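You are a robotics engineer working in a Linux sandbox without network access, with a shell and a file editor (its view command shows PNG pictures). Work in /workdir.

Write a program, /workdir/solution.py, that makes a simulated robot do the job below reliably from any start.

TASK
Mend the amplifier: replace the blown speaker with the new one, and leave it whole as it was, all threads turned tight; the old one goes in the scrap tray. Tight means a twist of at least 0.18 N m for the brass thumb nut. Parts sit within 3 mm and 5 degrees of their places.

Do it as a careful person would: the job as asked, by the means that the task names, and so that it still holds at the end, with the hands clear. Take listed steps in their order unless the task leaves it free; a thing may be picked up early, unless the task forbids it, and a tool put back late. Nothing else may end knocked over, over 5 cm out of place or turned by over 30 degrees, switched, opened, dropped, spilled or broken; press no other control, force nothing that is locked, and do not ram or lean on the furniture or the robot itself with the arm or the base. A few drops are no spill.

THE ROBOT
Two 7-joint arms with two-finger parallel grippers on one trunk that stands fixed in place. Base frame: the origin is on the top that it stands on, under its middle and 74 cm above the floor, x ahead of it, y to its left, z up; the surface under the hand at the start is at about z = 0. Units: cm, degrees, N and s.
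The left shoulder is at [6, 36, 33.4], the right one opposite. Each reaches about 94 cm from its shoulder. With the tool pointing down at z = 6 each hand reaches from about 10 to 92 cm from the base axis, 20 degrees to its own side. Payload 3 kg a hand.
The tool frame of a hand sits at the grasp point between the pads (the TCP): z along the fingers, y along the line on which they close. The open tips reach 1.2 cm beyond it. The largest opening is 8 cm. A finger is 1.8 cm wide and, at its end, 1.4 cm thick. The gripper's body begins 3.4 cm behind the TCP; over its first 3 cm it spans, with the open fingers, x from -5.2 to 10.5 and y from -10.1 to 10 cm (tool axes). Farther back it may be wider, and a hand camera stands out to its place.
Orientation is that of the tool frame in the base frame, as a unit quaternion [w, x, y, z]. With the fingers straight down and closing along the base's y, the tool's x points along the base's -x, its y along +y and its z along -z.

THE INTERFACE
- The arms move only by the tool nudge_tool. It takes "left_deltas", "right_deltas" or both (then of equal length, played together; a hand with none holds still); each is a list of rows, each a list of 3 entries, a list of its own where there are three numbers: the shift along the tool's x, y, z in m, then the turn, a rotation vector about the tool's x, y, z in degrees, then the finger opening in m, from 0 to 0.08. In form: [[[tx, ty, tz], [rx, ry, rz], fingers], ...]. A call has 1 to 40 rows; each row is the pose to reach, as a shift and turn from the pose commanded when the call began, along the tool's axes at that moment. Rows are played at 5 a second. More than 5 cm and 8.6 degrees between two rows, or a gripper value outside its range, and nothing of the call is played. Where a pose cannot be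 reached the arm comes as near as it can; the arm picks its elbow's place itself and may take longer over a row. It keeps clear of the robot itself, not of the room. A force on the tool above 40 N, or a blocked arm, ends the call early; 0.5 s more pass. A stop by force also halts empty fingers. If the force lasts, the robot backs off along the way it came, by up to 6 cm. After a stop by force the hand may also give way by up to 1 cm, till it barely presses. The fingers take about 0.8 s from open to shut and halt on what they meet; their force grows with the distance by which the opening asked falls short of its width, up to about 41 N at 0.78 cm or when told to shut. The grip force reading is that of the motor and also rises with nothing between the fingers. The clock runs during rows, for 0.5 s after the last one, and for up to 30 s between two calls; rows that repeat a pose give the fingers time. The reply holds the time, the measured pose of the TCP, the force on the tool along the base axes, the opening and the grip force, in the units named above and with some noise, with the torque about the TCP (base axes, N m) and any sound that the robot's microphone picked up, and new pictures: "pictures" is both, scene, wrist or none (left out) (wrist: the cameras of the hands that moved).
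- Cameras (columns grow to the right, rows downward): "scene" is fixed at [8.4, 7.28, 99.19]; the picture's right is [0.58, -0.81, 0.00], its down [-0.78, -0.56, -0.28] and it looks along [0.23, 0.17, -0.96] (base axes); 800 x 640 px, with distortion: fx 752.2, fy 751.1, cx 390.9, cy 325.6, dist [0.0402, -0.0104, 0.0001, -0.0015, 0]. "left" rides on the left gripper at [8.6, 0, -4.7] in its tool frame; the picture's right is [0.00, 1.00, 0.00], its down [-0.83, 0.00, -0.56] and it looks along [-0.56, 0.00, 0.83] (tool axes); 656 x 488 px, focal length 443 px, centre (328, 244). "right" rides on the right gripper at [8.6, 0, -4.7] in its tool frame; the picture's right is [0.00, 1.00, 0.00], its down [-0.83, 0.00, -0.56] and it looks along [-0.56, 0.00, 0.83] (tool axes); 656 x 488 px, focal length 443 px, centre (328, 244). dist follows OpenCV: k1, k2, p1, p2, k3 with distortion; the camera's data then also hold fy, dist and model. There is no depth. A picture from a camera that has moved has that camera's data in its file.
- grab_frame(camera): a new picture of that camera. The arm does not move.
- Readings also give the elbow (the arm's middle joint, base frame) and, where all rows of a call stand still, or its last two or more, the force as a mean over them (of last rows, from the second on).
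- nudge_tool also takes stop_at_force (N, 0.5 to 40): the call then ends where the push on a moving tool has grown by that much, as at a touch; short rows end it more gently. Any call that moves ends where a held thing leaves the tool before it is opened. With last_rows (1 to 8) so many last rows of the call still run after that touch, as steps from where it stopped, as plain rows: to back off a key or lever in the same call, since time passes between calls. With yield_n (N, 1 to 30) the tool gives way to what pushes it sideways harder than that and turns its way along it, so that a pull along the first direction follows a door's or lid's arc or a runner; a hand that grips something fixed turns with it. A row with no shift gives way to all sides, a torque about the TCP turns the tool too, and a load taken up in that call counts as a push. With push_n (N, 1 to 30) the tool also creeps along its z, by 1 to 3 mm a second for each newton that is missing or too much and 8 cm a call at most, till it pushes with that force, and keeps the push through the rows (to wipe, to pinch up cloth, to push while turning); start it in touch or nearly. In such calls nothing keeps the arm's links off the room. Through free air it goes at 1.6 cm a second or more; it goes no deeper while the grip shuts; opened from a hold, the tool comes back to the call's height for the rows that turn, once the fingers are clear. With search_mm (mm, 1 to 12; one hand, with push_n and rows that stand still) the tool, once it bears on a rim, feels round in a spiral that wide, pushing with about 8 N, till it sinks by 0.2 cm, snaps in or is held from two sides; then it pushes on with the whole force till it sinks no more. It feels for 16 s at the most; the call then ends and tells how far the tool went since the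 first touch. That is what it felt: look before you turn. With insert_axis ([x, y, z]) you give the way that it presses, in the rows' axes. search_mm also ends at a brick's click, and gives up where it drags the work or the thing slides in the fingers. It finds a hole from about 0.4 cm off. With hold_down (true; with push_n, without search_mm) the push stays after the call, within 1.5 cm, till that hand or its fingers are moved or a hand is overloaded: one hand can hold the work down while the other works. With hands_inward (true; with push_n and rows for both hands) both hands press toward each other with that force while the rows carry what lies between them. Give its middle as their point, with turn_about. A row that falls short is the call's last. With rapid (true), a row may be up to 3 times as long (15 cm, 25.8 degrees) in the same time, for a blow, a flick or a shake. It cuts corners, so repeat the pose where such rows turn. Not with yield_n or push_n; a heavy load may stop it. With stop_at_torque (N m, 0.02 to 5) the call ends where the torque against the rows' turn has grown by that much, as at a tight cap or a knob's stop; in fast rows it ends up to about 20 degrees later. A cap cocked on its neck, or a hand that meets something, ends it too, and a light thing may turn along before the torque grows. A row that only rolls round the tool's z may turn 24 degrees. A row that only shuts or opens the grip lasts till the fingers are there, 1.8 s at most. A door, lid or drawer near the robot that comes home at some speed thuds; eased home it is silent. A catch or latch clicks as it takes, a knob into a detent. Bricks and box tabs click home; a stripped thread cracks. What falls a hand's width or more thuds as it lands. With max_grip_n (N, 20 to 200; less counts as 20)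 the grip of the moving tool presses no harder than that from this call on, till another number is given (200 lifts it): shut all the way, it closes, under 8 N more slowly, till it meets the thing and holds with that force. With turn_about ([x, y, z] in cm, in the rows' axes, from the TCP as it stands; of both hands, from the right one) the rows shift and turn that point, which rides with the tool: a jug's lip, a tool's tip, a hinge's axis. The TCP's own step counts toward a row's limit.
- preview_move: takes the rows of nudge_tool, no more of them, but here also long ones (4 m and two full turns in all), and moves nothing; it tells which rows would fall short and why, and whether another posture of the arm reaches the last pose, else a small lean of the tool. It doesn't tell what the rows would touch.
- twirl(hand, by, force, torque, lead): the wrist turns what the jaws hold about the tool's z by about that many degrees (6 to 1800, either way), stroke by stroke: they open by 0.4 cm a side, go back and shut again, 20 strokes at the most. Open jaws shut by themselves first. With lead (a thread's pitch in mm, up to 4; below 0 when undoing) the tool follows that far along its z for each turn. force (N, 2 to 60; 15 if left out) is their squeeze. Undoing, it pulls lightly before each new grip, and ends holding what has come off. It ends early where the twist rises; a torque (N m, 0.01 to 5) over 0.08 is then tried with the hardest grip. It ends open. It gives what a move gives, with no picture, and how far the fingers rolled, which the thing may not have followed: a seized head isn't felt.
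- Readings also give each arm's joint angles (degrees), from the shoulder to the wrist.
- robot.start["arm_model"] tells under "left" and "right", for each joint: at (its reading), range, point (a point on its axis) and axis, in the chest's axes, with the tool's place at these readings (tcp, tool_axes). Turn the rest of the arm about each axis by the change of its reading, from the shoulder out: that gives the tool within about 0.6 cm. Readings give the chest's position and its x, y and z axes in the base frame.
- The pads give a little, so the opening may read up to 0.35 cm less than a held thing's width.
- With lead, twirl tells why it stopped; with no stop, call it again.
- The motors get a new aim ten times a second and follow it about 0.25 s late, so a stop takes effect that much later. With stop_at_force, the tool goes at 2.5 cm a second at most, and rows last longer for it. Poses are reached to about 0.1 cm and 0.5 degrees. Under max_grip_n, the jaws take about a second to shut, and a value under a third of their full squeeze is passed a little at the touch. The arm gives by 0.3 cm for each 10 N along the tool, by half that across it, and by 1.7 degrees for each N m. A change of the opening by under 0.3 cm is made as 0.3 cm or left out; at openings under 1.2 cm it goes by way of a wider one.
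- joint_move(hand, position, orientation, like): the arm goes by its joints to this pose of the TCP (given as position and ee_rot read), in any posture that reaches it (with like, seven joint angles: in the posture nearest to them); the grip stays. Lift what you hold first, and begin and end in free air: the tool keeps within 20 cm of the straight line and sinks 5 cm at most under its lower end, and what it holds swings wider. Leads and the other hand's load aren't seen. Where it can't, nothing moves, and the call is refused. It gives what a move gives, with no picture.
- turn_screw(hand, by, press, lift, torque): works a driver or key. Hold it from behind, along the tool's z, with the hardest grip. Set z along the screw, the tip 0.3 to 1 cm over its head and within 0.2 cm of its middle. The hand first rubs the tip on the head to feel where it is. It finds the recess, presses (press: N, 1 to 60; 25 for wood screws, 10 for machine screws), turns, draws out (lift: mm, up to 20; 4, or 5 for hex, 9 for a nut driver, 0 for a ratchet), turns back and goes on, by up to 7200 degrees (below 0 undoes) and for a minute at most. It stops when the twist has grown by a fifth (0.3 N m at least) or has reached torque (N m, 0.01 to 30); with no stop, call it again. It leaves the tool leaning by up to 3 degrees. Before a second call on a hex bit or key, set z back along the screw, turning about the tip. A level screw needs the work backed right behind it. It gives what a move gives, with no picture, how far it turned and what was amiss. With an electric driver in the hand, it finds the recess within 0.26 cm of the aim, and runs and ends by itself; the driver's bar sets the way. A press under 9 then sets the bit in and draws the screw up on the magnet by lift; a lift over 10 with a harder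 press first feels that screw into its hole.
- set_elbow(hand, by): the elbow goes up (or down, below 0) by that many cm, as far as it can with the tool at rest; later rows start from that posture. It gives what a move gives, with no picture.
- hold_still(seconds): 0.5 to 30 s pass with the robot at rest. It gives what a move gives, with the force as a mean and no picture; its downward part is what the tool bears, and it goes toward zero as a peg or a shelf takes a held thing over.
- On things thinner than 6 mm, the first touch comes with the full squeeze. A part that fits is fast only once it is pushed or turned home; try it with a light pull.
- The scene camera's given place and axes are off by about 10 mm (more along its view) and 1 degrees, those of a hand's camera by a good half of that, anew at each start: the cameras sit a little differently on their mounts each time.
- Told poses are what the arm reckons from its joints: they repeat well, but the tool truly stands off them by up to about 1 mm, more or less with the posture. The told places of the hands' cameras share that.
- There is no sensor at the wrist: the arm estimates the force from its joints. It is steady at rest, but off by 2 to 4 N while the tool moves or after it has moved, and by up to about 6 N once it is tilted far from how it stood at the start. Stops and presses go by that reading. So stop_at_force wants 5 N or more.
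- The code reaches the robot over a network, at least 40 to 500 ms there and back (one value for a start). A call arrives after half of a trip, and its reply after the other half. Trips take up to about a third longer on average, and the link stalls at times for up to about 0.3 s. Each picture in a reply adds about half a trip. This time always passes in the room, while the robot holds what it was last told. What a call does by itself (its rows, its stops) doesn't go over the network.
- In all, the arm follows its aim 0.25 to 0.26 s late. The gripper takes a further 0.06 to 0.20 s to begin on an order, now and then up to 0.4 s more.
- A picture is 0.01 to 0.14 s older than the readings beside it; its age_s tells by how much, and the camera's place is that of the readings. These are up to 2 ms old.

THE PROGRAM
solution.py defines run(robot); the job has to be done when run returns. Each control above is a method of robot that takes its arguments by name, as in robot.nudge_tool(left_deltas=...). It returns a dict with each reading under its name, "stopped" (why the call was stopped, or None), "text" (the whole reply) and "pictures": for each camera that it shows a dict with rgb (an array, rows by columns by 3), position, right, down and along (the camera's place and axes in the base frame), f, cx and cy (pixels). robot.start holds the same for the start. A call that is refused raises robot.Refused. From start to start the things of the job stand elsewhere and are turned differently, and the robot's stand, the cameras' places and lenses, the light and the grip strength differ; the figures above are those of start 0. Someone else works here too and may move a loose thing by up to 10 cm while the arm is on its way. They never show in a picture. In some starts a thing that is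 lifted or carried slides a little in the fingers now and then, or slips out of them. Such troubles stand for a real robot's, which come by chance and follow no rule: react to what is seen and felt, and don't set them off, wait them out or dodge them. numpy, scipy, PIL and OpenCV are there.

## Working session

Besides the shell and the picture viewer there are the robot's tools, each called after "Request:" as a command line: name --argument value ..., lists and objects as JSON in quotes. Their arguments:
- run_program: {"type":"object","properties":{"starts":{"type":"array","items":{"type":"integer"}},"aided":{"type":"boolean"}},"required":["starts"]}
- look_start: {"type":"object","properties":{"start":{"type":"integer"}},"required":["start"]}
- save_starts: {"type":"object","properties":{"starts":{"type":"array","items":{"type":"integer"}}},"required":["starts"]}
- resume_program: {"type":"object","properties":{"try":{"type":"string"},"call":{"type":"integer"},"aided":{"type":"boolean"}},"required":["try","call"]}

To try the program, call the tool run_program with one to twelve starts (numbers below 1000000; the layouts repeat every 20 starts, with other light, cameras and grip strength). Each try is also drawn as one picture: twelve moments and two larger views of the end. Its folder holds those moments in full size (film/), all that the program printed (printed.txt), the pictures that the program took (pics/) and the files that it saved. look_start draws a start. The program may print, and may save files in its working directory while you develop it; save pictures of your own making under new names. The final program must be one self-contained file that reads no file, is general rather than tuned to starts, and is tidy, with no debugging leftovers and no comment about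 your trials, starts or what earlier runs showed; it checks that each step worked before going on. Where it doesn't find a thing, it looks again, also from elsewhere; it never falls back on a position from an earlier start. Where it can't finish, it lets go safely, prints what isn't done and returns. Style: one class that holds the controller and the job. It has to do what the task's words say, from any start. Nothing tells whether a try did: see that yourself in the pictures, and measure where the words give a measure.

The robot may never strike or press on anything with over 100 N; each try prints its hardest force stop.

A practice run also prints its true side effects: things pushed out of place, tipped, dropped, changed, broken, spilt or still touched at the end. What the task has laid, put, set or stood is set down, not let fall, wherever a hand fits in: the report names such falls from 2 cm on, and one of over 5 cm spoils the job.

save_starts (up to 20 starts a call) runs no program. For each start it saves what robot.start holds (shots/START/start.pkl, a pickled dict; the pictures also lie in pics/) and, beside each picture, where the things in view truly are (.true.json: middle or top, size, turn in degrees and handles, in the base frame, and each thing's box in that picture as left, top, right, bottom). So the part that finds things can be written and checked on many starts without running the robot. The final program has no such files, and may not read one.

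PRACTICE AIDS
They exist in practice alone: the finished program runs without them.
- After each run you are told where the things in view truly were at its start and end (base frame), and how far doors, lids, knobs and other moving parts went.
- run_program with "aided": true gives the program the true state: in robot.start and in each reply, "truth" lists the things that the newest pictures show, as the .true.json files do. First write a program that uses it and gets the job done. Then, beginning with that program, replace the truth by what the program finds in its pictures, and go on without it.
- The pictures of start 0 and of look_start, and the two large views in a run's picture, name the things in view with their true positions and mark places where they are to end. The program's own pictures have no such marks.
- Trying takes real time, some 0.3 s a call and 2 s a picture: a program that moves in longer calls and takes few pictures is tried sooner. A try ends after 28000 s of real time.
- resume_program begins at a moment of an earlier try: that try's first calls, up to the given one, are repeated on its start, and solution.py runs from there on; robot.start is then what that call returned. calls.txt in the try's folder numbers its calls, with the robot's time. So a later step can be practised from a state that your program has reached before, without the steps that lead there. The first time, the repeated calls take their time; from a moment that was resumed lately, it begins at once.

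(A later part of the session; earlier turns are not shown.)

```bash
cd /workdir; ls; ls dev; wc -l main.py; sed -n 1,420p main.py
```

```text
dev
main.py
out
pics
runs
shots
solution.py
start0
tools
after_torque.py
build.sh
drags.py
ed.py
edit1.py
edit2.py
edit3.py
edit4.py
edit5.py
edit6.py
edit7.py
edit8.py
kin.py
lib.py
log.py
main_v1.py
main_v10.py
main_v11.py
main_v2.py
main_v3.py
main_v4.py
main_v5.py
main_v6.py
main_v7.py
main_v8.py
main_v9.py
res.py
seg.sh
sum.sh
t1.py
t2.py
t3.py
t4.py
t5.py
t_a.py
t_b.py
t_b2.py
t_b3.py
t_b4.py
t_bar.py
t_barcol.py
t_c.py
t_cab.py
t_col.py
t_el.py
t_flip.py
t_grip.py
t_lean.py
t_map.py
t_plan.py
t_pull.py
t_room.py
t_share.py
t_show.py
t_tray.py
t_up.py
tries.py
trouble.py
wrap.py
x_bardrop.py
x_drag.py
x_drop.py
x_drop2.py
x_flip.py
x_flip2.py
x_fric.py
x_hand.py
x_nutdrop.py
x_probe.py
x_slip.py
x_spkdrop.py
x_survey.py
x_turn.py
1360 main.py
"""Replaces the blown speaker of the amplifier with the new one.

Things are found by fitting their outlines to the edges in the hand cameras' pictures.
Lengths are in cm and angles in degrees; a pose is a 4 x 4 matrix in the base frame.
"""
from contextlib import suppress
from itertools import chain, product
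from types import SimpleNamespace

import cv2
import numpy as np
from scipy import ndimage
from scipy.optimize import least_squares
from scipy.spatial.transform import Rotation

# How the colour changes across an edge, from a thing's inside to its outside.
BRIGHTER, DARKER, ANY = (1 / 3, 1 / 3, 1 / 3), (-1 / 3, -1 / 3, -1 / 3), (0, 0, 0)
REDDER, GREENER, LESS_YELLOW, LESS_BLUE = (1, 0, -1), (-1, 1, 0), (0, -1, 1), (0, 0, -1)

# The amplifier, measured from the middle of the speaker's seat at the level of the work board.
FLOOR, BAR_LEVEL, NUT_LEVEL, THREAD_START, STUD_TOP = 1.2, 6.2, 7.1, 7.7, 8.1
STUD_Y, PITCH = 6.8, 0.1
BOARD, TRAY_FLOOR, MAGNET_TOP, HIGHEST = 0.9, 0.4, 5.0, 8.3

# The hand, in the tool frame.
CAMERA_AT, CAMERA_LEAN = np.array([8.6, 0, -4.7]), 34.2
TIP, PALM, FLANGE = 1.2, 3.4, 20.7
# Blocks of its body and a box round them all: from and to which x, to which y, and from how far behind the TCP.
HAND_BLOCKS = [(-1.8, 1.8, 10.1, PALM), (-3.0, 3.0, 10.1, 5.5), (-5.2, 8, 1.8, 4.45), (6.5, 10.5, 1.8, PALM)]
HAND_BOX = (-5.2, 10.5, 10.1, 3.0)
HAND_CORNERS = [(x, y, -PALM) for x in (-5.2, 10.5) for y in (-10.1, 10.1)] + [
    (x, y, -FLANGE) for x in (-5, 5) for y in (-5, 5)]
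BLOCK_CORNERS = [(x, y, -depth) for near, far, side, depth in HAND_BLOCKS for x in (near, far) for y in (-side, side)]
STROKE, ROLL_RANGE, WRIST_MIDDLE, REST_HEIGHT = 270, 145, -45, 38
# Nearer to its shoulder than this, an upright hand needs the elbow swung inward by so much.
CRAMPED, SWING = 32.5, 50
UP, NOWHERE = np.array([0.0, 0.0, 1.0]), np.empty((0, 3))

# How freely a fit may change x, y, z and the turns about them.
LOOSE = np.array([1.0, 1.0, 0.3, 1.0, 1.0, 5.0])
STEADY = np.array([0.25, 0.25, 0.05, 0.2, 0.2, 0.6])
IN_HAND = np.array([0.3, 0.3, 0.2, 2.0, 2.0, 3.0])
UNCALIBRATED = np.array([1.0, 1.0, 1.0, 1.5, 1.5, 3.0])
FALLEN = np.array([1.0, 1.0, 1.0, 8.0, 15.0, 5.0])

HOVER, ATTEMPTS, TIGHT, CROWDED, WIDE, LEANING = 6.0, 20, 0.22, 4, 3, 4
# Offsets along the tool's x and y to try when a hole does not slip over its stud.
OFFSETS = [(0, 0)] + [(side * radius * np.cos(angle), side * radius * np.sin(angle))
                      for radius, count in ((0.13, 2), (0.25, 4))
                      for angle in np.linspace(0, np.pi, count, endpoint=False) for side in (1, -1)]


class AmplifierRepair:
    """Controls the two arms and does the job."""

    def __init__(self, robot):
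        self.robot = robot
        self.reading = robot.start
        self.hand = self.worker = 'right'
        self.opening = {hand: min(8.0, robot.start[hand + '_finger_gap']) for hand in ('left', 'right')}
        self.swing = {'left': 0, 'right': 0}
        self.mount = {}
        self.levels = {}
        self.held = None
        self.grip = None
        self.idle_force = 0.0
        self.wary = False
        self.board = None
        self.front = np.inf
        self.make_things()

    # ------------------------------------------------------------------ geometry

    @staticmethod
    def frame(x=0.0, y=0.0, z=0.0, rx=0.0, ry=0.0, rz=0.0):
        pose = np.eye(4)
        pose[:3, :3] = Rotation.from_rotvec([rx, ry, rz], degrees=True).as_matrix()
        pose[:3, 3] = x, y, z
        return pose

    @staticmethod
    def apply(pose, points):
        return np.asarray(points) @ pose[:3, :3].T + pose[:3, 3]

    @staticmethod
    def heading(pose):
        return np.degrees(np.arctan2(-pose[0, 1], pose[1, 1]))

    @staticmethod
    def tilt(pose):
        return np.degrees(np.arccos(min(1.0, abs(pose[2, 2]))))

    @staticmethod
    def wrap(angle, period=360):
        return (angle + period / 2) % period - period / 2

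    def upright(self, pose):
        return self.frame(*pose[:3, 3], rz=self.heading(pose))

    def downward(self, position, yaw, lean=0.0):
        """The tool's pose with the fingers down, leaning toward the side away from the camera."""
        return self.frame(*position, rz=yaw) @ self.frame(ry=180 + lean)

    # ------------------------------------------------------------------ outlines
    # A row of an outline: x, y, top, foot, outward normal (2), slope, edge radius, colour change (3).
    # Where a side faces the camera, its edge is seen at the foot, otherwise at the top.

    @staticmethod
    def circle(radius, top, foot, change, count, y=0.0, rounded=0.0):
        angles = np.linspace(0, 2 * np.pi, count, endpoint=False)
        return np.array([[radius * c, y + radius * s, top, foot, c, s, 0, rounded, *change]
                         for c, s in zip(np.cos(angles), np.sin(angles))])

    @staticmethod
    def line(start, end, change, count, depth=0.0, rounded=0.0):
        """A straight edge whose outside lies to the right."""
        dx, dy, dz = np.subtract(end, start) / np.hypot(end[0] - start[0], end[1] - start[1])
        return np.array([[x, y, z, z - depth, dy, -dx, dz, rounded, *change]
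                         for x, y, z in np.linspace(start, end, count)])

    def box(self, near, far, half, top, foot, change, corner, spacing, rounded=0.0):
        sides = [((far, corner - half), (far, half - corner)), ((far - corner, half), (near + corner, half)),
                 ((near, half - corner), (near, corner - half)), ((near + corner, -half), (far - corner, -half))]
        return np.vstack([self.line((*a, top), (*b, top), change, max(5, int(np.hypot(*np.subtract(a, b)) / spacing)),
                                    top - foot, rounded) for a, b in sides])

    @staticmethod
    def moved(outline, angle=0.0, lift=0.0):
        turn = Rotation.from_euler('z', angle, degrees=True).as_matrix()[:2, :2]
        return np.c_[outline[:, :2] @ turn.T, outline[:, 2:4] + lift, outline[:, 4:6] @ turn.T, outline[:, 6:]]

    def make_things(self):
        """Describes each thing: its outline, a coarser one to search with, and how it is gripped.

        Lifts are the heights to search at, and roam is how far from the board a lost part is looked for.
        Awkward grips (a lean, a shift along the part and a lift) are for when a plain grip has no room.
        A part that can topple onto its narrow side has a second shape, which is thin along its x.
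        """
        def thing(name, *shapes, **details):
            usual = dict(pose=None, place=None, located=False, magnet=False, toppled=False, shapes=shapes or [{}],
                         lifts=(0, 5.4), roam=30, turns=range(0, 360, 10))
            details = {**usual, **usual['shapes'][0], **details}
            return SimpleNamespace(name=name, **{'body': details['sketch'], **details})

        bar = self.box(-1.11, 1.11, 8.17, 0.9, 0, REDDER, 0.5, 0.5, 0.07)
        holes = [self.circle(-0.315, 0.9, 0.9, LESS_BLUE, 16, y) for y in (-STUD_Y, STUD_Y)]
        blade = self.box(-0.45, 0.45, 8.17, 2.22, 0, REDDER, 0.1, 0.5, 0.07)
        flat = dict(outline=np.vstack([bar, *holes]), sketch=bar[::2], toppled=False, rise=1.4, width=2.13,
                    squeeze=1.0)
        on_edge = dict(outline=blade, sketch=blade[::2], toppled=True, rise=2.2, width=0.8, squeeze=0.0)
        self.bar = thing('clamp bar', flat, on_edge, step=0.5, period=180, turns=(90, 270), open=3.6,
                         awkward_grips=list(product((0, -12, 20, 40), (0, -3, 3, -5, 5, -6.5, 6.5), [0])))

        nut = self.circle(1.285, 1.2, 0, LESS_YELLOW, 48, rounded=0.08)
        face = [[0.6, 1.285 * np.sin(a), 1.285 * (1 + np.cos(a)), 1.285 * (1 - np.cos(a)), 1, 0, 0, 0, *LESS_YELLOW]
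                for a in np.linspace(-1, 1, 12)]
        wheel = np.vstack([face, self.line((0.45, 1.285, 2.57), (-0.45, 1.285, 2.57), LESS_YELLOW, 8, 2.57, 1.285)])
        wheel = np.vstack([wheel, self.moved(wheel, 180)])
        on_face = dict(outline=np.vstack([nut, self.circle(-0.31, 1.2, 1.2, DARKER, 16)]), sketch=nut[::2], period=0,
                       toppled=False, lifts=(0, 2.2, 5.4), roam=12, turns=range(0, 360, 10), rise=1.5, width=2.4,
                       squeeze=1.5, awkward_grips=[(0, 0, 0.55), (-12, 0, 0.25), (-20, 0, 0.2)])
        on_rim = dict(outline=wheel, sketch=wheel[::2], period=180, toppled=True, lifts=(0,), roam=4, turns=(90, 270),
                      rise=2.1, width=1.1, squeeze=0.0, awkward_grips=list(product((0, -15, 15), [0], (0, 0.6, 1.15))))
        self.nuts = [thing('thumb nut', on_face, on_rim, step=0.25, open=3.6, stud=y, on_stud=True)
                     for y in (-STUD_Y, STUD_Y)]

        rim = self.box(-5.9, 9.9, 10.4, 6.6, 6.6, BRIGHTER, 0.5, 0.5)
        walls = self.box(-7.085, 11.085, 11.585, 6.6, 0, GREENER, 1.2, 0.9, 0.5)
        outside = self.box(-7.085, 11.085, 11.585, 6.6, 0, ANY, 0.2, 0.5)
        electronics = self.line((7, -10, 4.2), (7, 10, 4.2), ANY, 40)
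        self.cabinet = thing('cabinet', outline=np.vstack([rim, walls]), sketch=np.vstack([rim[::5], walls[::3]]),
                             step=0.8, period=360, lifts=(0, -1, 1), roam=None,
                             body=np.vstack([rim, outside, self.moved(outside[::2], lift=-5.4), electronics]))

        tray = self.box(-8, 8, 8, 2.2, 0, GREENER, 1.5, 0.8, 0.3)
        self.tray = thing('scrap tray', outline=tray, sketch=tray[::2], step=0.8, period=90, lifts=(0,),
                          roam=None, body=self.box(-8, 8, 8, 2.2, 0, ANY, 0.3, 0.4))

        cap = self.circle(2.475, MAGNET_TOP, MAGNET_TOP, DARKER, 36)
        window = np.vstack([self.circle(4.56, 0.45, 0.45, BRIGHTER, 72)[4:9],
                            self.line((4.3, 0.81, 0.98), (3.0, 0.81, 2.23), DARKER, 5),
                            self.moved(self.line((3.0, -0.81, 2.23), (4.3, -0.81, 0.98), DARKER, 5), 60)])
        windows = np.vstack([self.moved(window, 60 * k) for k in range(6)])
        speaker = np.vstack([cap, windows, self.circle(5.15, 0.45, 0, ANY, 36)[2:-1]])
        self.old, self.new = (thing(name, outline=speaker, sketch=np.vstack([cap[::2], windows[::2]]), body=speaker,
                                    step=0.4, period=60, magnet=True, rise=4.45, width=5.4, open=7.4, squeeze=0.0,
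                                    awkward_grips=[(34, 0, 0)]) for name in ('blown speaker', 'new speaker'))
        block = self.box(3.8, 5.4, 1.31, 1.2, 1.2, DARKER, 0.15, 0.2)
        self.terminal = block[(block[:, 0] < 4.6) & (abs(block[:, 1]) > 0.85)]

    def is_nut(self, thing):
        return any(thing is nut for nut in self.nuts)

    # ------------------------------------------------------------------ vision

    def view_of(self, picture, tool, gap):
        axes = np.array([picture['right'], picture['down'], picture['along']], float).T
        told = np.eye(4)
        told[:3, :3], told[:3, 3] = Rotation.from_matrix(axes).as_matrix(), self.apply(tool, CAMERA_AT)
        image = cv2.GaussianBlur(picture['rgb'].astype(np.float32), (0, 0), 0.7)
        return SimpleNamespace(image=image, log=np.log(cv2.GaussianBlur(image, (0, 0), 1.0) + 15), told=told,
                               camera=told @ self.frame(*self.mount.get(self.hand, np.zeros(6))),
                               f=picture['f'], centre=np.array([picture['cx'], picture['cy']]),
                               tool=tool, gap=gap)

    @staticmethod
    def project(view, points, camera=None):
        camera = view.camera if camera is None else camera
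        local = (points - camera[:3, 3]) @ camera[:3, :3]
        return local[..., :2] / np.maximum(local[..., 2:], 0.5) * view.f + view.centre

    @staticmethod
    def sight(view, pose):
        line = (pose - view.camera)[:3, 3]
        return line / np.linalg.norm(line)

    @staticmethod
    def sample(image, pixels):
        """The nearest pixels' values, and which of them lie in the picture."""
        index = np.floor(pixels).astype(int)
        kept = np.clip(index, 2, np.array(image.shape[1::-1]) - 3)
        return image[kept[..., 1], kept[..., 0]], (kept == index).all(-1)

    def unhidden(self, view, thing):
        """The part of the picture where neither the fingers nor another held thing is in the way."""
        solids = [self.apply(view.tool, [(x, side * (view.gap / 2 + y), z) for x in (-1, 1)
                                         for y, z in ((0, TIP), (1.5, TIP), (0, -PALM), (3.2, -PALM))])
                  for side in (-1, 1)]
        if self.held is not None and self.held is not thing:
            rows = self.held.outline
            solids.append(self.apply(view.tool @ self.grip, np.vstack([rows[:, [0, 1, 2]], rows[:, [0, 1, 3]]])))
        mask = np.ones(view.image.shape[:2], np.uint8)
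        for solid in solids:
            cv2.fillConvexPoly(mask, cv2.convexHull(self.project(view, solid).astype(np.int32)), 0)
        return cv2.erode(mask, np.ones((11, 11), np.uint8))

    def edge_points(self, view, thing, outline, pose):
        """The outline's points as this view sees them, in the thing's frame, and which a magnet doesn't hide."""
        eye = self.apply(np.linalg.inv(pose), view.camera[:3, 3])
        normals, radius = outline[:, 4:6], outline[:, 7]
        slant = np.arctan2(((eye[:2] - outline[:, :2]) * normals).sum(1), eye[2] - outline[:, 2])
        heights = np.where(slant > 0, outline[:, 3] + radius, outline[:, 2] - radius) - radius * np.sin(slant)
        points = np.c_[outline[:, :2] - normals * (radius * (1 - np.cos(slant)))[:, None], heights]
        clear = np.ones(len(points), bool)
        for level in (3.0, 3.9, 4.8) if thing.magnet else ():
            passing = points + (eye - points) * ((level - heights) / (eye[2] - heights))[:, None]
            clear &= (heights > level) | (np.hypot(passing[:, 0], passing[:, 1]) > 2.85)
        return points, clear

    def scores(self, view, mask, outline, pose, shifts, probe):
        """How well the colour changes across the outline agree with the picture, for each shift."""
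        normals = outline[:, 4:6] @ pose[:3, :2].T
        tops = self.apply(pose, outline[:, :3] - outline[:, 7:8] * UP) + shifts[:, None]
        facing = ((view.camera[:3, 3] - tops) * normals).sum(-1) > 0
        points = tops + (facing * (outline[:, 3] - outline[:, 2] + 2 * outline[:, 7]))[..., None] * pose[:3, 2]
        outer, inner = (self.project(view, points + side * probe * normals) for side in (1, -1))
        change = ((self.sample(view.log, outer)[0] - self.sample(view.log, inner)[0]) * outline[:, 8:]).sum(-1)
        free, inside = self.sample(mask, (outer + inner) / 2)
        seen = inside & (free > 0)
        return (np.tanh(change / 0.3) * seen).sum(1) / np.maximum(seen.sum(1), 0.7 * len(outline))

    def search(self, view, thing, pose, span, turn, step):
        """The best poses on a grid round the given one, within span cm and turn degrees."""
        mask = self.unhidden(view, thing)
        grid = step * np.arange(-int(span / step), int(span / step) + 1)
        shifts = np.array([(x, y, 0) for x in grid for y in grid])
        if span > WIDE:
            if thing.roam and self.board is not None:
                shifts = shifts[self.off_board(pose[:3, 3] + shifts) < thing.roam]
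                shifts[:, 2] = self.ground(pose[:3, 3] + shifts) - self.level
            shifts = shifts[self.sample(mask, self.project(view, pose[:3, 3] + shifts))[1]]
        if not len(shifts):
            return []
        outline = thing.sketch if step >= thing.step else thing.outline
        turn = min(turn, thing.period / 2)
        notch = np.degrees(1.3 * step / np.hypot(*outline[:, :2].T).max())
        angles = np.linspace(-turn, turn, 2 * int(np.ceil(turn / notch)) + 1)
        table = np.array([self.scores(view, mask, outline, pose @ self.frame(rz=angle), shifts, 0.7 * step)
                          for angle in angles])
        found = []
        for _ in range(4 if span > WIDE else 1):
            i, j = np.unravel_index(table.argmax(), table.shape)
            found.append(self.frame(*shifts[j]) @ pose @ self.frame(rz=angles[i]))
            table[:, np.linalg.norm(shifts - shifts[j], axis=1) < 2] = -1
        return found

    def edges(self, view, mask, thing, pose, reach):
        """Looks for each outline point's edge up to reach pixels to either side of it."""
        outline = thing.outline
        local, clear = self.edge_points(view, thing, outline, pose)
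        pixels = self.project(view, self.apply(pose, local))
        along = np.c_[-outline[:, 5], outline[:, 4], outline[:, 6]]
        tangents = self.project(view, self.apply(pose, local + 0.01 * along)) - pixels
        tangents /= np.linalg.norm(tangents, axis=1, keepdims=True) + 1e-9
        normals = np.c_[-tangents[:, 1], tangents[:, 0]]
        steps = np.arange(-reach - 1.5, reach + 1.6, 0.5)
        profile = 0
        for side in (-1.5, 0, 1.5):
            at = (pixels + side * tangents - 0.5)[:, None] + steps[:, None] * normals[:, None]
            profile = profile + cv2.remap(view.image, at.astype(np.float32), None, cv2.INTER_LINEAR,
                                          borderMode=cv2.BORDER_REPLICATE) / 3
        slope = profile[:, 2:] - profile[:, :-2]
        strength = np.where(outline[:, 8:].any(1, keepdims=True), (slope * outline[:, None, 8:]).sum(-1),
                            np.linalg.norm(slope, axis=-1) / 1.7)
        peak = strength[:, 1:-1].argmax(1) + 1
        before, top, after = (strength[np.arange(len(peak)), peak + k] for k in (-1, 0, 1))
        shift = steps[peak + 1] + 0.25 * (before - after) / np.minimum(before - 2 * top + after, -1e-6)
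        free, inside = self.sample(mask, pixels)
        seen = clear & inside & (free > 0)
        hit = seen & (top > 2.5) & (top >= before) & (top >= after)
        return SimpleNamespace(view=view, points=local[hit], pixels=(pixels + shift[:, None] * normals)[hit],
                               normals=normals[hit], seen=seen.sum())

    def misses(self, edges, pose, camera=None):
        pixels = self.project(edges.view, self.apply(pose, edges.points), camera)
        return ((pixels - edges.pixels) * edges.normals).sum(1)

    @staticmethod
    def soften(misses, scale):
        """Residuals in which stray edges count little."""
        return np.sign(misses) * np.sqrt(np.log1p((misses / scale) ** 2))

    def fit(self, views, thing, pose, slack, sigma):
        """Refines a pose that is within slack cm; sigma tells how freely each of its six values may change."""
        outline, masks = thing.outline, [self.unhidden(view, thing) for view in views]
        distance = np.median(np.linalg.norm(self.apply(pose, outline[:, :3]) - views[0].camera[:3, 3], axis=1))
        pixel = distance / views[0].f

        def misses(change):
            changed = pose @ self.frame(*change)
            return np.concatenate([self.misses(each, changed) for each in edges])

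        change = np.zeros(6)
        for reach in np.round(np.geomspace(max(3.0, slack / pixel), 2.0, 4)):
            edges = [self.edges(view, mask, thing, pose @ self.frame(*change), reach)
                     for view, mask in zip(views, masks)]
            change = least_squares(lambda c: np.r_[0.5 * self.soften(misses(c), max(0.8, reach / 4)), c / sigma],
                                   change, x_scale=sigma, max_nfev=12).x
        close = (abs(misses(change)) < 1.0 + 0.015 / pixel).sum()
        seen = max(sum(each.seen for each in edges), 0.3 * len(outline))
        return SimpleNamespace(pose=pose @ self.frame(*change), edges=edges, share=close / seen)

    def is_itself(self, view, thing, pose):
        """Tells a thing from others of its shape: by its colour, a speaker's label or the other nut's place."""
        patch = self.circle(1.8, MAGNET_TOP, 0, ANY, 24) if thing.magnet else self.circle(0.45, 1.3, 0, ANY, 24)
        colours = self.sample(view.log, self.project(view, self.apply(pose, patch[:, :3])))[0]
        red, yellow = np.median(colours[:, :2] - colours[:, 1:], axis=0)
        if thing.magnet:
            return (red > 0.6) == (thing is self.old)
        if thing is self.bar:
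            return yellow < -0.2
        if thing.toppled and (red > 0.42 or yellow < 0.55):
            return False
        return not (self.is_nut(thing) and any(
            np.linalg.norm(np.cross((nut.pose - pose)[:3, 3], self.sight(view, pose))) < 1.5
            for nut in self.nuts if nut is not thing))

    def with_terminal(self, view, speaker, pose):
        """The speaker's pose turned to the spoke that bears the terminal block, or None if that doesn't show."""
        mask = self.unhidden(view, speaker)
        poses = [pose @ self.frame(rz=60 * k) for k in range(6)]
        marks = np.array([self.scores(view, mask, self.terminal, each, np.zeros((1, 3)), 0.2)[0] for each in poses])
        best, second = np.sort(marks)[:-3:-1]
        return poses[marks.argmax()] if best > 0.5 and best - second > 0.25 else None

    def spot(self, view, thing, guess, span, turn, sigma=LOOSE):
        """Looks for a thing in one picture. Notes its pose and returns the fit, or None."""
        poses = (self.search(view, thing, rough, thing.step, 2, thing.step / 3)[0]
                 for lift in (thing.lifts if span > 2 else (0,))
                 for rough in self.search(view, thing, self.raised(guess, lift), span, turn, thing.step))
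        best, share = None, 0.7 if span > WIDE else 0.5
        for pose in chain(poses, [guess]):
            fit = self.fit([view], thing, pose, thing.step / 2, sigma)
            if fit.share > share and self.is_itself(view, thing, fit.pose):
                best, share = fit, fit.share
            if share > 0.8:
                break
        if best is None:
            return None
        pose = self.with_terminal(view, thing, best.pose) if thing is self.new and turn > 30 else best.pose
        thing.pose, thing.located = best.pose if pose is None else pose, pose is not None
        return best if thing.located else None

    def blue_cloud(self, views, middle):
        """The points of the largest body near the board that is blue in three pictures or more."""
        grid = np.moveaxis(np.mgrid[-26:26:0.4, -26:26:0.4, -1:14:0.4], 0, -1) + middle
        votes = 0
        for view in views:
            blue, inside = self.sample(view.log[..., 2] - view.log[..., :2].max(-1) > 0.25, self.project(view, grid))
            votes = votes + (blue & inside & (self.off_board(grid[:, :, :1]) < 8))
        bodies = ndimage.label(votes >= max(3, 0.75 * votes.max()), np.ones((3, 3, 3)))[0]
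        return grid[bodies == 1 + np.bincount(bodies.ravel(), minlength=2)[1:].argmax()]

    def spot_bar(self, views, middle):
        """Looks for the bar in several pictures at once, however it leans or has rolled; True if it is found."""
        cloud = self.blue_cloud(views, middle)
        if len(cloud) < 80:
            return False
        axis = np.linalg.svd(cloud - cloud.mean(0), full_matrices=False)[2][0]
        axis *= np.sign(axis @ self.bar.pose[:3, 1]) or 1
        line = self.frame(*cloud.mean(0), rz=np.degrees(np.arctan2(-axis[0], axis[1])))
        line = line @ self.frame(rx=np.degrees(np.arcsin(axis[2])))
        along = (cloud - cloud.mean(0)) @ axis
        fits = []
        for shape, roll, shift in product(self.bar.shapes, (-25, 0, 25), (along.min() + 8.3, along.max() - 8.3)):
            vars(self.bar).update(shape)
            pose = line @ self.frame(y=shift, ry=roll) @ self.frame(z=-self.bar.outline[:, 2].max() / 2)
            fit = self.fit(views, self.bar, self.fit(views, self.bar, pose, 1.0, FALLEN).pose, 0.4, FALLEN)
            fits.append((fit.share - abs(fit.pose[2, 0]) / 5, fit, shape))
        _, fit, shape = max(fits, key=lambda each: each[0])
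        if fit.share > 0.6:
            vars(self.bar).update(shape, pose=fit.pose, located=True)
        return fit.share > 0.6

    def spot_cabinet(self, view):
        """Follows the small shifts of the cabinet; False if it isn't where it was."""
        standing = self.frame(*self.cabinet.pose[:2, 3], self.level, rz=self.heading(self.cabinet.pose))
        fit = self.fit([view], self.cabinet, standing, 0.3, STEADY)
        if fit.share > 0.35:
            self.cabinet.pose = fit.pose
```

```bash
cd /workdir; sed -n 420,900p main.py
```

```text
            self.cabinet.pose = fit.pose
        return fit.share > 0.35

    def measure_grip(self, view):
        """Notes how the held part lies in the fingers; False if that doesn't show."""
        part, expected = self.held, view.tool @ self.grip
        fits = [self.fit([view], part, expected, 0.15, IN_HAND)]
        for drop in (0.0, 0.4, -0.4, 0.8, 1.2, 1.6):
            if drop < 0.5 or max(fit.share for fit in fits) < 0.65:
                pose = self.search(view, part, self.raised(expected, -drop), 0.9, 8, 0.12)[0]
                fits.append(self.fit([view], part, pose, 0.2, IN_HAND))
        best = max(fits, key=lambda fit: fit.share - 0.2 * np.linalg.norm((fit.pose - expected)[:3, 3]))
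        if best.share < 0.55:
            return False
        pose = self.upright(best.pose) if self.tilt(best.pose) < 2 else best.pose
        if self.is_nut(part):  # so small a thing tells its distance poorly
            sight = self.sight(view, pose)
            pose = self.frame(*(sight * ((expected - pose)[:3, 3] @ sight))) @ pose
        self.grip = np.linalg.inv(view.tool) @ pose
        return True

    def is_green(self, view, points):
        colours, inside = self.sample(view.log, self.project(view, points))
        red, green, blue = np.moveaxis(colours, -1, 0)
        return inside & (green > red + 0.18) & (green > blue - 0.05)

    def board_in_scene(self):
        """The middle of what the scene camera shows of the green board, or None."""
        picture = self.robot.start['pictures']['scene']
        view = self.view_of(picture, np.eye(4), 0)
        view.camera[:3, 3] = picture['position']
        points = np.array([(x, y, BOARD) for x in range(10, 80) for y in range(-60, 61)])
        green = self.is_green(view, points)
        return np.median(points[green], axis=0) if green.sum() > 100 else None

    def map_board(self, view):
        """Notes, on a 1 cm grid round the cabinet, where the board is bare but for the new speaker."""
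        grid = np.array([[(x, y, 0) for y in range(-40, 41)] for x in range(-40, 41)])
        bare = self.is_green(view, self.apply(self.cabinet.pose, grid))
        bare = cv2.morphologyEx(bare.astype(np.uint8), cv2.MORPH_OPEN, np.ones((3, 3), np.uint8))
        if self.board is not None:
            bare |= self.board.bare
        if not bare.any():
            raise LookupError('the work board was not seen')
        whole = cv2.fillConvexPoly(bare.copy(), cv2.convexHull(cv2.findNonZero(bare)), 1)
        bare |= whole & (np.linalg.norm(self.apply(self.cabinet.pose, grid) - self.new.pose[:3, 3], axis=-1) < 9)
        self.board = SimpleNamespace(bare=bare, away=cv2.distanceTransform(1 - whole, cv2.DIST_L2, 3),
                                     pose=self.upright(self.cabinet.pose) @ self.frame(-40.5, -40.5))
        self.front = np.percentile(self.apply(self.cabinet.pose, grid[bare > 0])[:, 0], 99)

    def off_board(self, points):
        return self.sample(self.board.away, self.apply(np.linalg.inv(self.board.pose), points)[..., 1::-1])[0]

    def in_cabinet(self, points):
        return (abs(self.apply(np.linalg.inv(self.cabinet.pose), points)[..., :2] - (2, 0)) < (8.5, 11)).all(-1)

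    def ground(self, points):
        """The height of what lies below each point: the cabinet's floor, the tray's, the table or the board."""
        in_tray = (abs(self.apply(np.linalg.inv(self.tray.pose), points)[..., :2]) < 7.5).all(-1)
        return self.level + np.select([self.in_cabinet(points), in_tray, self.off_board(points) > 1.5],
                                      [FLOOR, TRAY_FLOOR, -BOARD])

    # ------------------------------------------------------------------ controller

    @property
    def level(self):
        """The height of the work board, as the working arm reckons it."""
        return self.levels.get(self.hand, BOARD)

    def read(self, name):
        return self.reading[f'{self.hand}_{name}']

    def tool(self):
        w, x, y, z = self.read('ee_rot')
        return self.frame(*self.read('position'), *Rotation.from_quat([x, y, z, w]).as_rotvec(degrees=True))

    def shoulder(self, hand=None):
        return np.add(self.robot.start['arm_model'][hand or self.hand]['point'][0], self.robot.start['chest position'])

    def side(self):
        return 1 if self.hand == 'left' else -1

    def bearing(self, position):
        dx, dy, _ = position - self.shoulder()
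        return np.degrees(np.arctan2(dy, dx))

    def middle_yaw(self, position):
        """The tool's heading there when the wrist is in the middle of its range."""
        return self.bearing(position) + self.side() * (WRIST_MIDDLE + self.swing[self.hand])

    def roll_of(self, pose):
        """How far the wrist is from the middle of its range at this pose of the tool."""
        return self.wrap(self.heading(pose) - self.middle_yaw(pose[:3, 3]))

    def rolled(self):
        """How far the wrist is from the middle of its range now."""
        return self.side() * (self.read('joint angles')[6] - WRIST_MIDDLE)

    def range_to(self, pose, hand=None):
        return np.linalg.norm((pose[:3, 3] - self.shoulder(hand))[:2])

    def other_hand(self):
        return 'left' if self.hand == 'right' else 'right'

    def play(self, rows, **options):
        """Plays rows of (shift, turn, opening); True if they ran to their end."""
        deltas = [[[float(v) / 100 for v in shift], [float(v) for v in turn], opening / 100]
                  for shift, turn, opening in rows]
        self.reading = self.robot.nudge_tool(**{f'{self.hand}_deltas': deltas}, **options)
        self.opening[self.hand] = rows[-1][2]
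        if self.held is not None and self.read('finger_gap') < self.held.width - 0.6:
            part, self.held = self.held, None
            part.pose = self.upright(self.tool() @ self.grip)
            part.pose[2, 3] = self.level
            raise LookupError(f'the {part.name} slipped out of the fingers')
        return not self.reading['stopped']

    def jaws(self, opening, **options):
        self.play([((0, 0, 0), (0, 0, 0), opening)], **options)

    def snapshot(self):
        self.jaws(self.opening[self.hand], pictures='wrist')
        self.idle_force = self.read('contact_force')[2]
        return self.view_of(self.reading['pictures'][self.hand], self.tool(), self.read('finger_gap'))

    def load(self):
        """How much harder the tool is pulled down than in free air, where the last picture was taken."""
        return self.idle_force - self.read('contact_force')[2]

    def leg(self, start, roll, goal, step):
        """The poses on the straight way to a goal, turning the way that the wrist allows from its roll at the start."""
        turn = self.middle_yaw(goal[:3, 3]) - self.middle_yaw(start[:3, 3]) - roll
        turn += self.wrap(self.heading(goal) - self.heading(start) - turn)
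        lean = Rotation.from_matrix((self.frame(rz=turn) @ start)[:3, :3].T @ goal[:3, :3]).as_rotvec(degrees=True)
        shift = (goal - start)[:3, 3]
        count = int(max(np.linalg.norm(shift) / step, (abs(turn) + np.linalg.norm(lean)) / 8)) + 1
        for part in np.arange(1, count + 1) / count:
            pose = self.frame(rz=part * turn) @ start @ self.frame(0, 0, 0, *(part * lean))
            pose[:3, 3] = start[:3, 3] + part * shift
            yield pose

    def move(self, goal, step=3.0, via=(), **options):
        """Moves the tool to a pose, by so many cm a row; True unless stopped."""
        path, roll = [self.tool()], self.rolled()
        for pose in (*via, goal):
            path += self.leg(path[-1], roll, pose, step)
            roll = self.roll_of(pose)
        for first in range(0, len(path) - 1, 40):
            steps = [np.linalg.inv(path[first]) @ pose for pose in path[first + 1:first + 41]]
            rows = [(each[:3, 3], Rotation.from_matrix(each[:3, :3]).as_rotvec(degrees=True), self.opening[self.hand])
                    for each in steps]
            if not self.play(rows, **options):
                return False
        return True

    def raised(self, pose, height):
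        return self.frame(z=height) @ pose

    def aloft(self, tool):
        """A pose of the tool, raised if need be till the fingers and what they hold clear everything on the board."""
        if self.held is None:
            room = tool[2, 3] - TIP - 1.8
        else:
            foot = self.apply(tool @ self.grip, self.held.outline[:, [0, 1, 3]])[:, 2].min()
            room = foot - (1.8 if self.held.magnet else 0.9)
        lack = self.level + HIGHEST - room
        return self.raised(tool, lack) if lack > 0.5 else tool

    def travel(self, goal, detour=()):
        """Goes up, across above everything on the board, and down to a pose in free air; after a bump, warily."""
        start, options = self.tool(), {'stop_at_force': 15} if self.wary else {}
        up, *via, over = (self.aloft(pose) for pose in (start, *detour, goal))
        if not ((up is start or self.move(up, **options)) and self.move(over, 4.0 if via else 3.0, via, **options)):
            self.wary = True
            raise LookupError('the arm was stopped on its way')
        if self.is_twisted():
            self.set_posture(0)
            self.move(over, **options)
        if over is not goal and self.feel(goal, 12) > 0.5:
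            raise LookupError('the arm could not go down')

    def feel(self, goal, force, overshoot=0.0):
        """Moves slowly up or down to a pose while the way is free; returns how far short the tool ends.

        With an overshoot, a touch is expected at the pose, and the tool creeps up to so far past it.
        """
        for _ in range(4):
            before = self.tool()[2, 3]
            free = self.move(self.raised(goal, -overshoot), 0.14 if overshoot else 0.4, stop_at_force=force)
            short = (self.tool()[2, 3] - goal[2, 3]) * np.sign(before - goal[2, 3])
            if free or short < 0.15 or abs(before - self.tool()[2, 3]) < 0.08:
                break
        return short

    def roll(self, angle, opening, sink=0.0, pace=22, **options):
        """Sets the jaws and then rolls the tool, clockwise as seen from above, sinking by so much."""
        count = int(abs(angle) / pace) + 1
        rows = [((0, 0, sink * k / count), (0, 0, angle * k / count), opening) for k in range(count + 1)]
        return self.play(rows, **options)

    def rise(self, height=REST_HEIGHT):
        if self.tool()[2, 3] < height:
            self.move(self.raised(self.tool(), height - self.tool()[2, 3]))

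    def set_posture(self, swing):
        """High above the work, puts the elbow straight up, or swings it inward by this angle."""
        self.rise()
        position = self.tool()[:3, 3]
        x, y, z, w = Rotation.from_matrix(self.downward(position, self.bearing(position))[:3, :3]).as_quat()
        like = [-self.side() * self.bearing(position) - 0.95 * swing, -20 - 0.85 * swing, 0.75 * swing,
                self.read('joint angles')[3], 0.7 * swing, 80, -0.6 * swing]
        try:
            self.reading = self.robot.joint_move(hand=self.hand, position=position.tolist(),
                                                 orientation=[w, x, y, z], like=[float(a) for a in like])
            self.swing[self.hand] = swing
        except self.robot.Refused as refusal:
            print(f'The arm keeps its posture: {refusal}')

    def is_twisted(self):
        """Whether the upper arm has turned round, as it may near the shoulder; a loaded arm puts up with more."""
        return not self.swing[self.hand] and abs(self.read('joint angles')[2]) > (80 if self.held is None else 145)

    def keep_swing(self):
        """Lowers a swung elbow that has crept up again."""
        excess = self.read('elbow')[2] - self.shoulder()[2] - 22
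        if self.swing[self.hand] and excess > 2:
            self.reading = self.robot.set_elbow(hand=self.hand, by=-float(excess))

    def rest(self):
        """Takes the hand up and out to its own side; False if it doesn't get there."""
        self.rise()
        position = (self.shoulder()[0] + 34, self.cabinet.pose[1, 3] + 42 * self.side(), REST_HEIGHT)
        self.move(self.downward(position, 0))
        self.set_posture(0)
        return np.linalg.norm(self.tool()[:3, 3] - position) < 8

    def make_way_for(self, hand):
        if hand != self.hand and not any(self.rest() for _ in range(3)):
            raise RuntimeError(f'the {self.hand} arm cannot get out of the way')
        self.hand = hand

    def use(self, hand):
        """Makes this hand the working one; each arm reckons the cabinet's place a little differently."""
        changed = hand != self.hand
        self.make_way_for(hand)
        if hand not in self.mount:
            self.calibrate()
        elif changed:
            self.find(self.cabinet)

    # ------------------------------------------------------------------ planning

    def hands_for(self, pose):
        """The hand that works best at a place, and the other one."""
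        return sorted(('left', 'right'), key=lambda hand: max(3 * (self.range_to(pose, hand) - 68),
                                                              45 - self.range_to(pose, hand)))

    def obstacles(self, without):
        things = [self.cabinet, self.tray, self.bar, self.old, self.new, *self.nuts]
        points = [self.apply(thing.pose, thing.body[:, :3]) for thing in things
                  if thing is not without and thing.pose is not None]
        studs = self.apply(self.cabinet.pose, [(0, y, STUD_TOP) for y in (-STUD_Y, STUD_Y)])
        if self.is_nut(without):
            studs = studs[np.linalg.norm(studs[:, :2] - without.pose[:2, 3], axis=1) > 0.8]
        return np.vstack([*points, studs])

    def crowding(self, tool, obstacles, opening):
        """0 if the hand has room at this pose, and more than CROWDED if it would touch something."""
        x, y, z = self.apply(np.linalg.inv(tool), obstacles).T
        box, *blocks = (np.max([near - x, x - far, abs(y) - side], axis=0)[z < -depth].min(initial=9)
                        for near, far, side, depth in (HAND_BOX, *HAND_BLOCKS))
        fingers = np.maximum(abs(x) - 1.05, abs(y) - opening / 2 - 1.5 - 0.3 * (TIP - z))[z < TIP].min(initial=9)
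        return sum(10 * max(0, 0.5 - room) + np.clip(1.0 - spare, 0, 1.5)
                   for room, spare in ((min(blocks) - 0.2, box - 0.3), (fingers, fingers)))

    def strain(self, tool, obstacles=NOWHERE, opening=0.0):
        """How unfit a pose of the tool is: 0 if it is in easy reach and the hand has room."""
        reach = np.linalg.norm(self.apply(tool, (0, 0, -FLANGE)) - self.shoulder())
        cost = max(0, 35 - reach) / 3 + max(0, reach - 78) + max(0, abs(self.roll_of(tool)) - ROLL_RANGE)
        cost += max(0, CRAMPED - self.range_to(tool, self.other_hand())) / 3
        corners = self.apply(tool, HAND_CORNERS)
        cost += max(0, np.minimum(corners[:, 0] - self.front - 1, 30 - corners[:, 2]).max())
        cost += 10 * max(0, self.level + 0.6 - self.apply(tool, BLOCK_CORNERS)[:, 2].min())
        return cost + self.crowding(tool, obstacles, opening)

    def grasp(self, part, pose, turn, lean=0.0, shift=0.0, lift=0.0):
        """The tool's pose for gripping a part; a leaning hand stays higher, as a corner of its fingers dips."""
        dip = 0.9 * abs(np.sin(np.radians(lean))) - TIP * (1 - np.cos(np.radians(lean)))
        return pose @ self.downward((0, shift, part.rise + dip + lift), turn, lean)

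    def best_grasp(self, part, goal=None, grips=((0, 0, 0),)):
        """The way to grip a part that suits both where it lies and where it is to go."""
        obstacles = self.obstacles(part)
        poses = [part.pose] if goal is None or not part.period else [part.pose, goal]

        def cost(way):
            _, lean, shift, lift = way
            return abs(lean) / 100 + abs(shift) / 10 + lift / 2 + sum(
                self.strain(tool, obstacles, part.open) + (self.roll_of(tool) / 200) ** 2
                for tool in (self.grasp(part, pose, *way) for pose in poses))

        return self.grasp(part, part.pose, *min(((turn, *grip) for turn in part.turns for grip in grips), key=cost))

    def free_place(self, part, taken=NOWHERE, reserved=NOWHERE):
        """A bare place on the board, near the part's own, where the hand has room to set it down.

        The part keeps away from taken and from reserved points, the hand only from taken ones.
        """
        rim = np.c_[part.sketch[:, :2] + 0.4 * part.sketch[:, 4:6], np.zeros(len(part.sketch))]
        obstacles = np.vstack([self.obstacles(part), taken])
        avoided = np.vstack([obstacles, reserved])[:, :2]
        best, lowest = None, np.inf
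        for x, y in np.argwhere(self.board.bare):
            for yaw in (0, 90) if part is self.bar else (0,):
                local = self.frame(x + 0.5, y + 0.5, rz=yaw)
                pose = self.board.pose @ local
                cost = np.linalg.norm((pose - part.pose)[:2, 3]) / 10
                if cost > lowest or not self.sample(self.board.bare, self.apply(local, rim)[:, 1::-1])[0].all():
                    continue
                if np.linalg.norm(self.apply(pose, rim)[:, None, :2] - avoided, axis=2).min() < 0.8:
                    continue
                for turn in (90, 270) if part is self.bar else range(0, 360, 30):
                    tool = self.grasp(part, pose, turn)
                    total = cost + self.strain(tool, obstacles, part.open) + abs(self.roll_of(tool)) / 300
                    if total < lowest:
                        best, lowest = pose, total
        if best is None:
            self.map_board(self.look(self.cabinet.pose[:3, 3], 50, [self.heading(self.tool()) + 75]))
            raise LookupError(f'no room was seen on the board for the {part.name}')
        return best

    def viewpoint(self, target, distance, yaw, lean):
        """The tool's pose from which the hand camera looks at a point."""
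        tool = self.downward((0, 0, 0), yaw, lean)
        along = self.apply(tool @ self.frame(ry=-CAMERA_LEAN), UP)
        tool[:3, 3] = target - distance * along - self.apply(tool, CAMERA_AT)
        return tool

    def look(self, target, distance, yaws=range(0, 360, 30), lean=CAMERA_LEAN):
        """Takes a picture of a point, from the easiest of the given headings."""
        roll = self.roll_of(self.tool())
        options = [(self.viewpoint(target, distance, yaw, each), abs(each - lean) / 30)
                   for yaw in yaws for each in (0, 17, CAMERA_LEAN)]
        self.travel(min(options, key=lambda o: self.strain(o[0]) + o[1] + abs(self.roll_of(o[0]) - roll) / 200)[0])
        return self.snapshot()

    # ------------------------------------------------------------------ finding things

    def calibrate(self):
        """Finds how this hand's camera sits on its mount, from pictures of the cabinet from several sides."""
        self.mount[self.hand] = np.zeros(6)
        sightings = []
        for roll, lean, distance in ((-45, 34, 44), (-45, 34, 25), (-125, 0, 25), (-45, 17, 28), (45, 0, 26),
                                     (130, 0, 34), (130, 17, 25)):
            middle = self.apply(self.cabinet.pose, (2, 0, HIGHEST))
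            view = self.look(middle, distance, [self.middle_yaw(middle) - self.side() * roll], lean)
            fit = self.spot(view, self.cabinet, self.upright(self.cabinet.pose), 2.9, 4, UNCALIBRATED)
            if fit is None:
                sightings = []
                self.find(self.cabinet)
                continue
            sightings += fit.edges
            self.solve_mount(sightings)
        if len(sightings) < 4:
            del self.mount[self.hand]
            raise LookupError('the cabinet was seen from too few sides')

    def solve_mount(self, sightings):
        guess = self.upright(self.cabinet.pose)

        def residuals(values):
            mount, pose = self.frame(*values[:6]), guess @ self.frame(*values[6:9], rz=values[9])
            misses = [self.misses(edges, pose, edges.view.told @ mount) for edges in sightings]
            return np.r_[0.25 * self.soften(np.concatenate(misses), 2.5) * 2.5, values[:6] / 0.6,
                         (pose[2, 3] - BOARD) / 0.2]

        values = least_squares(residuals, np.r_[self.mount[self.hand], np.zeros(4)], max_nfev=60).x
        self.mount[self.hand] = values[:6]
        self.cabinet.pose = guess @ self.frame(*values[6:9], rz=values[9])
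        self.levels[self.hand] = self.cabinet.pose[2, 3]

    def find(self, thing, turn=180):
        """Looks for a thing at its last known place, then over the board and all round; returns the picture."""
        last = self.upright(self.cabinet.pose if thing.pose is None else thing.pose)
        last[2, 3] = self.level
        to_middle = (self.cabinet.pose - last)[:2, 3]
        self.rise(20)
        views = []
        for distance, shift in ((34, (0, 0)), (42, (8, 10)), (42, (8, -10)), (46, to_middle), (40, (-10, 0)),
                                (40, (0, 18)), (40, (0, -18)), (28, (0, 0)), (34, to_middle)):
            guess = self.frame(*shift) @ last
            views.append(self.look(guess[:3, 3], distance))
            if thing is self.bar:
                if self.spot_bar(views, last[:3, 3]):
                    return views[-1]
                continue
            for shape in thing.shapes:
                vars(thing).update(shape)
                if self.spot(views[-1], thing, guess, 30, 45 if thing is self.cabinet else turn):
                    return views[-1]
        raise RuntimeError(f'the {thing.name} was not found')

    def survey(self):
        """Finds the cabinet, the tray and room on the board."""
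        guess = self.board_in_scene()
        places = ([] if guess is None else [guess]) + [np.array([35, y, BOARD]) for y in (0, 30, -30)]
        whole = SimpleNamespace(**vars(self.cabinet))
        whole.sketch = np.vstack([whole.sketch, self.moved(self.bar.sketch[::2], lift=BAR_LEVEL)])
        for place in places:
            self.cabinet.pose = self.frame(*place)
            looker, self.hand = self.hands_for(self.cabinet.pose)
            self.make_way_for(looker)
            self.rise()
            if self.spot(self.look(place, 48, [0]), whole, self.frame(*place), 20, 180, UNCALIBRATED):
                break
        else:
            raise RuntimeError('the amplifier was not found')
        self.cabinet.pose = whole.pose
        self.worker, other = self.hands_for(whole.pose)
        self.hand = other
        self.use(self.worker)
        view = self.look(self.apply(self.cabinet.pose, (2, 0, 0)), 50, [self.heading(self.cabinet.pose)])
        for thing in (self.tray, self.new):
            if not self.spot(view, thing, self.upright(self.cabinet.pose), 36, thing.period / 2):
                self.find(thing, thing.period / 2)
        self.map_board(view)
        self.rest()
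        for part in (self.old, self.bar, *self.nuts):
            part.pose, part.located = self.seat(part), True
        self.new.located = False

    def seat(self, part):
        """Where a part belongs in the cabinet."""
        if self.is_nut(part):
            return self.cabinet.pose @ self.frame(0, part.stud, NUT_LEVEL)
        return self.cabinet.pose @ self.frame(z=BAR_LEVEL if part is self.bar else FLOOR)

    def misfit(self, part):
        """How far a part is from its seat: sideways, in height, turned and tilted."""
        error = np.linalg.inv(self.seat(part)) @ part.pose
        turn = self.wrap(self.heading(error), 180 if part is self.bar else 360) if part.period else 0
        return np.array([np.hypot(*error[:2, 3]), abs(error[2, 3]), abs(turn), self.tilt(error)])

    def is_seated(self, part):
        return (self.misfit(part) < (0.25, 0.3, 3.5, 4)).all()

    def is_scrapped(self):
        return (abs((np.linalg.inv(self.tray.pose) @ self.old.pose)[:3, 3]) < (2.6, 2.6, 1.2)).all()

    # ------------------------------------------------------------------ handling parts

    def resting(self, part):
        """The part's pose, upright and on the surface that it evidently stands on, unless it leans."""
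        if self.tilt(part.pose) > LEANING:
            return part.pose
        pose = self.upright(part.pose)
        levels = np.array([self.level, self.ground(pose[:3, 3]), self.seat(part)[2, 3]])
        if abs(levels - pose[2, 3]).min() < 0.3:
            pose[2, 3] = levels[abs(levels - pose[2, 3]).argmin()]
        return pose

    def approach(self, part, goal):
        """Brings the open hand above a part and sees that it is there; returns the pose to grip it in."""
        expected, tool = part.pose, self.best_grasp(part, goal)
        view = self.hover(part, tool)
        if not self.spot(view, part, expected, 1.5, 10) or np.linalg.norm((part.pose - expected)[:3, 3]) > 1.0:
            raise LookupError(f'the {part.name} is not where it was')
        part.pose = self.resting(part)
        return part.pose @ np.linalg.inv(expected) @ tool

    def hover(self, part, tool):
        self.opening[self.hand], part.located = part.open, False
        self.travel(self.raised(tool, HOVER))
        return self.snapshot()

    def take(self, part, tool):
        """Lowers the open fingers round a part, shuts them and lifts it."""
        part.located = False
        if self.feel(tool, 8) < 0.65:
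            self.jaws(part.squeeze)
            if abs(self.read('finger_gap') - part.width) < 0.3:
```

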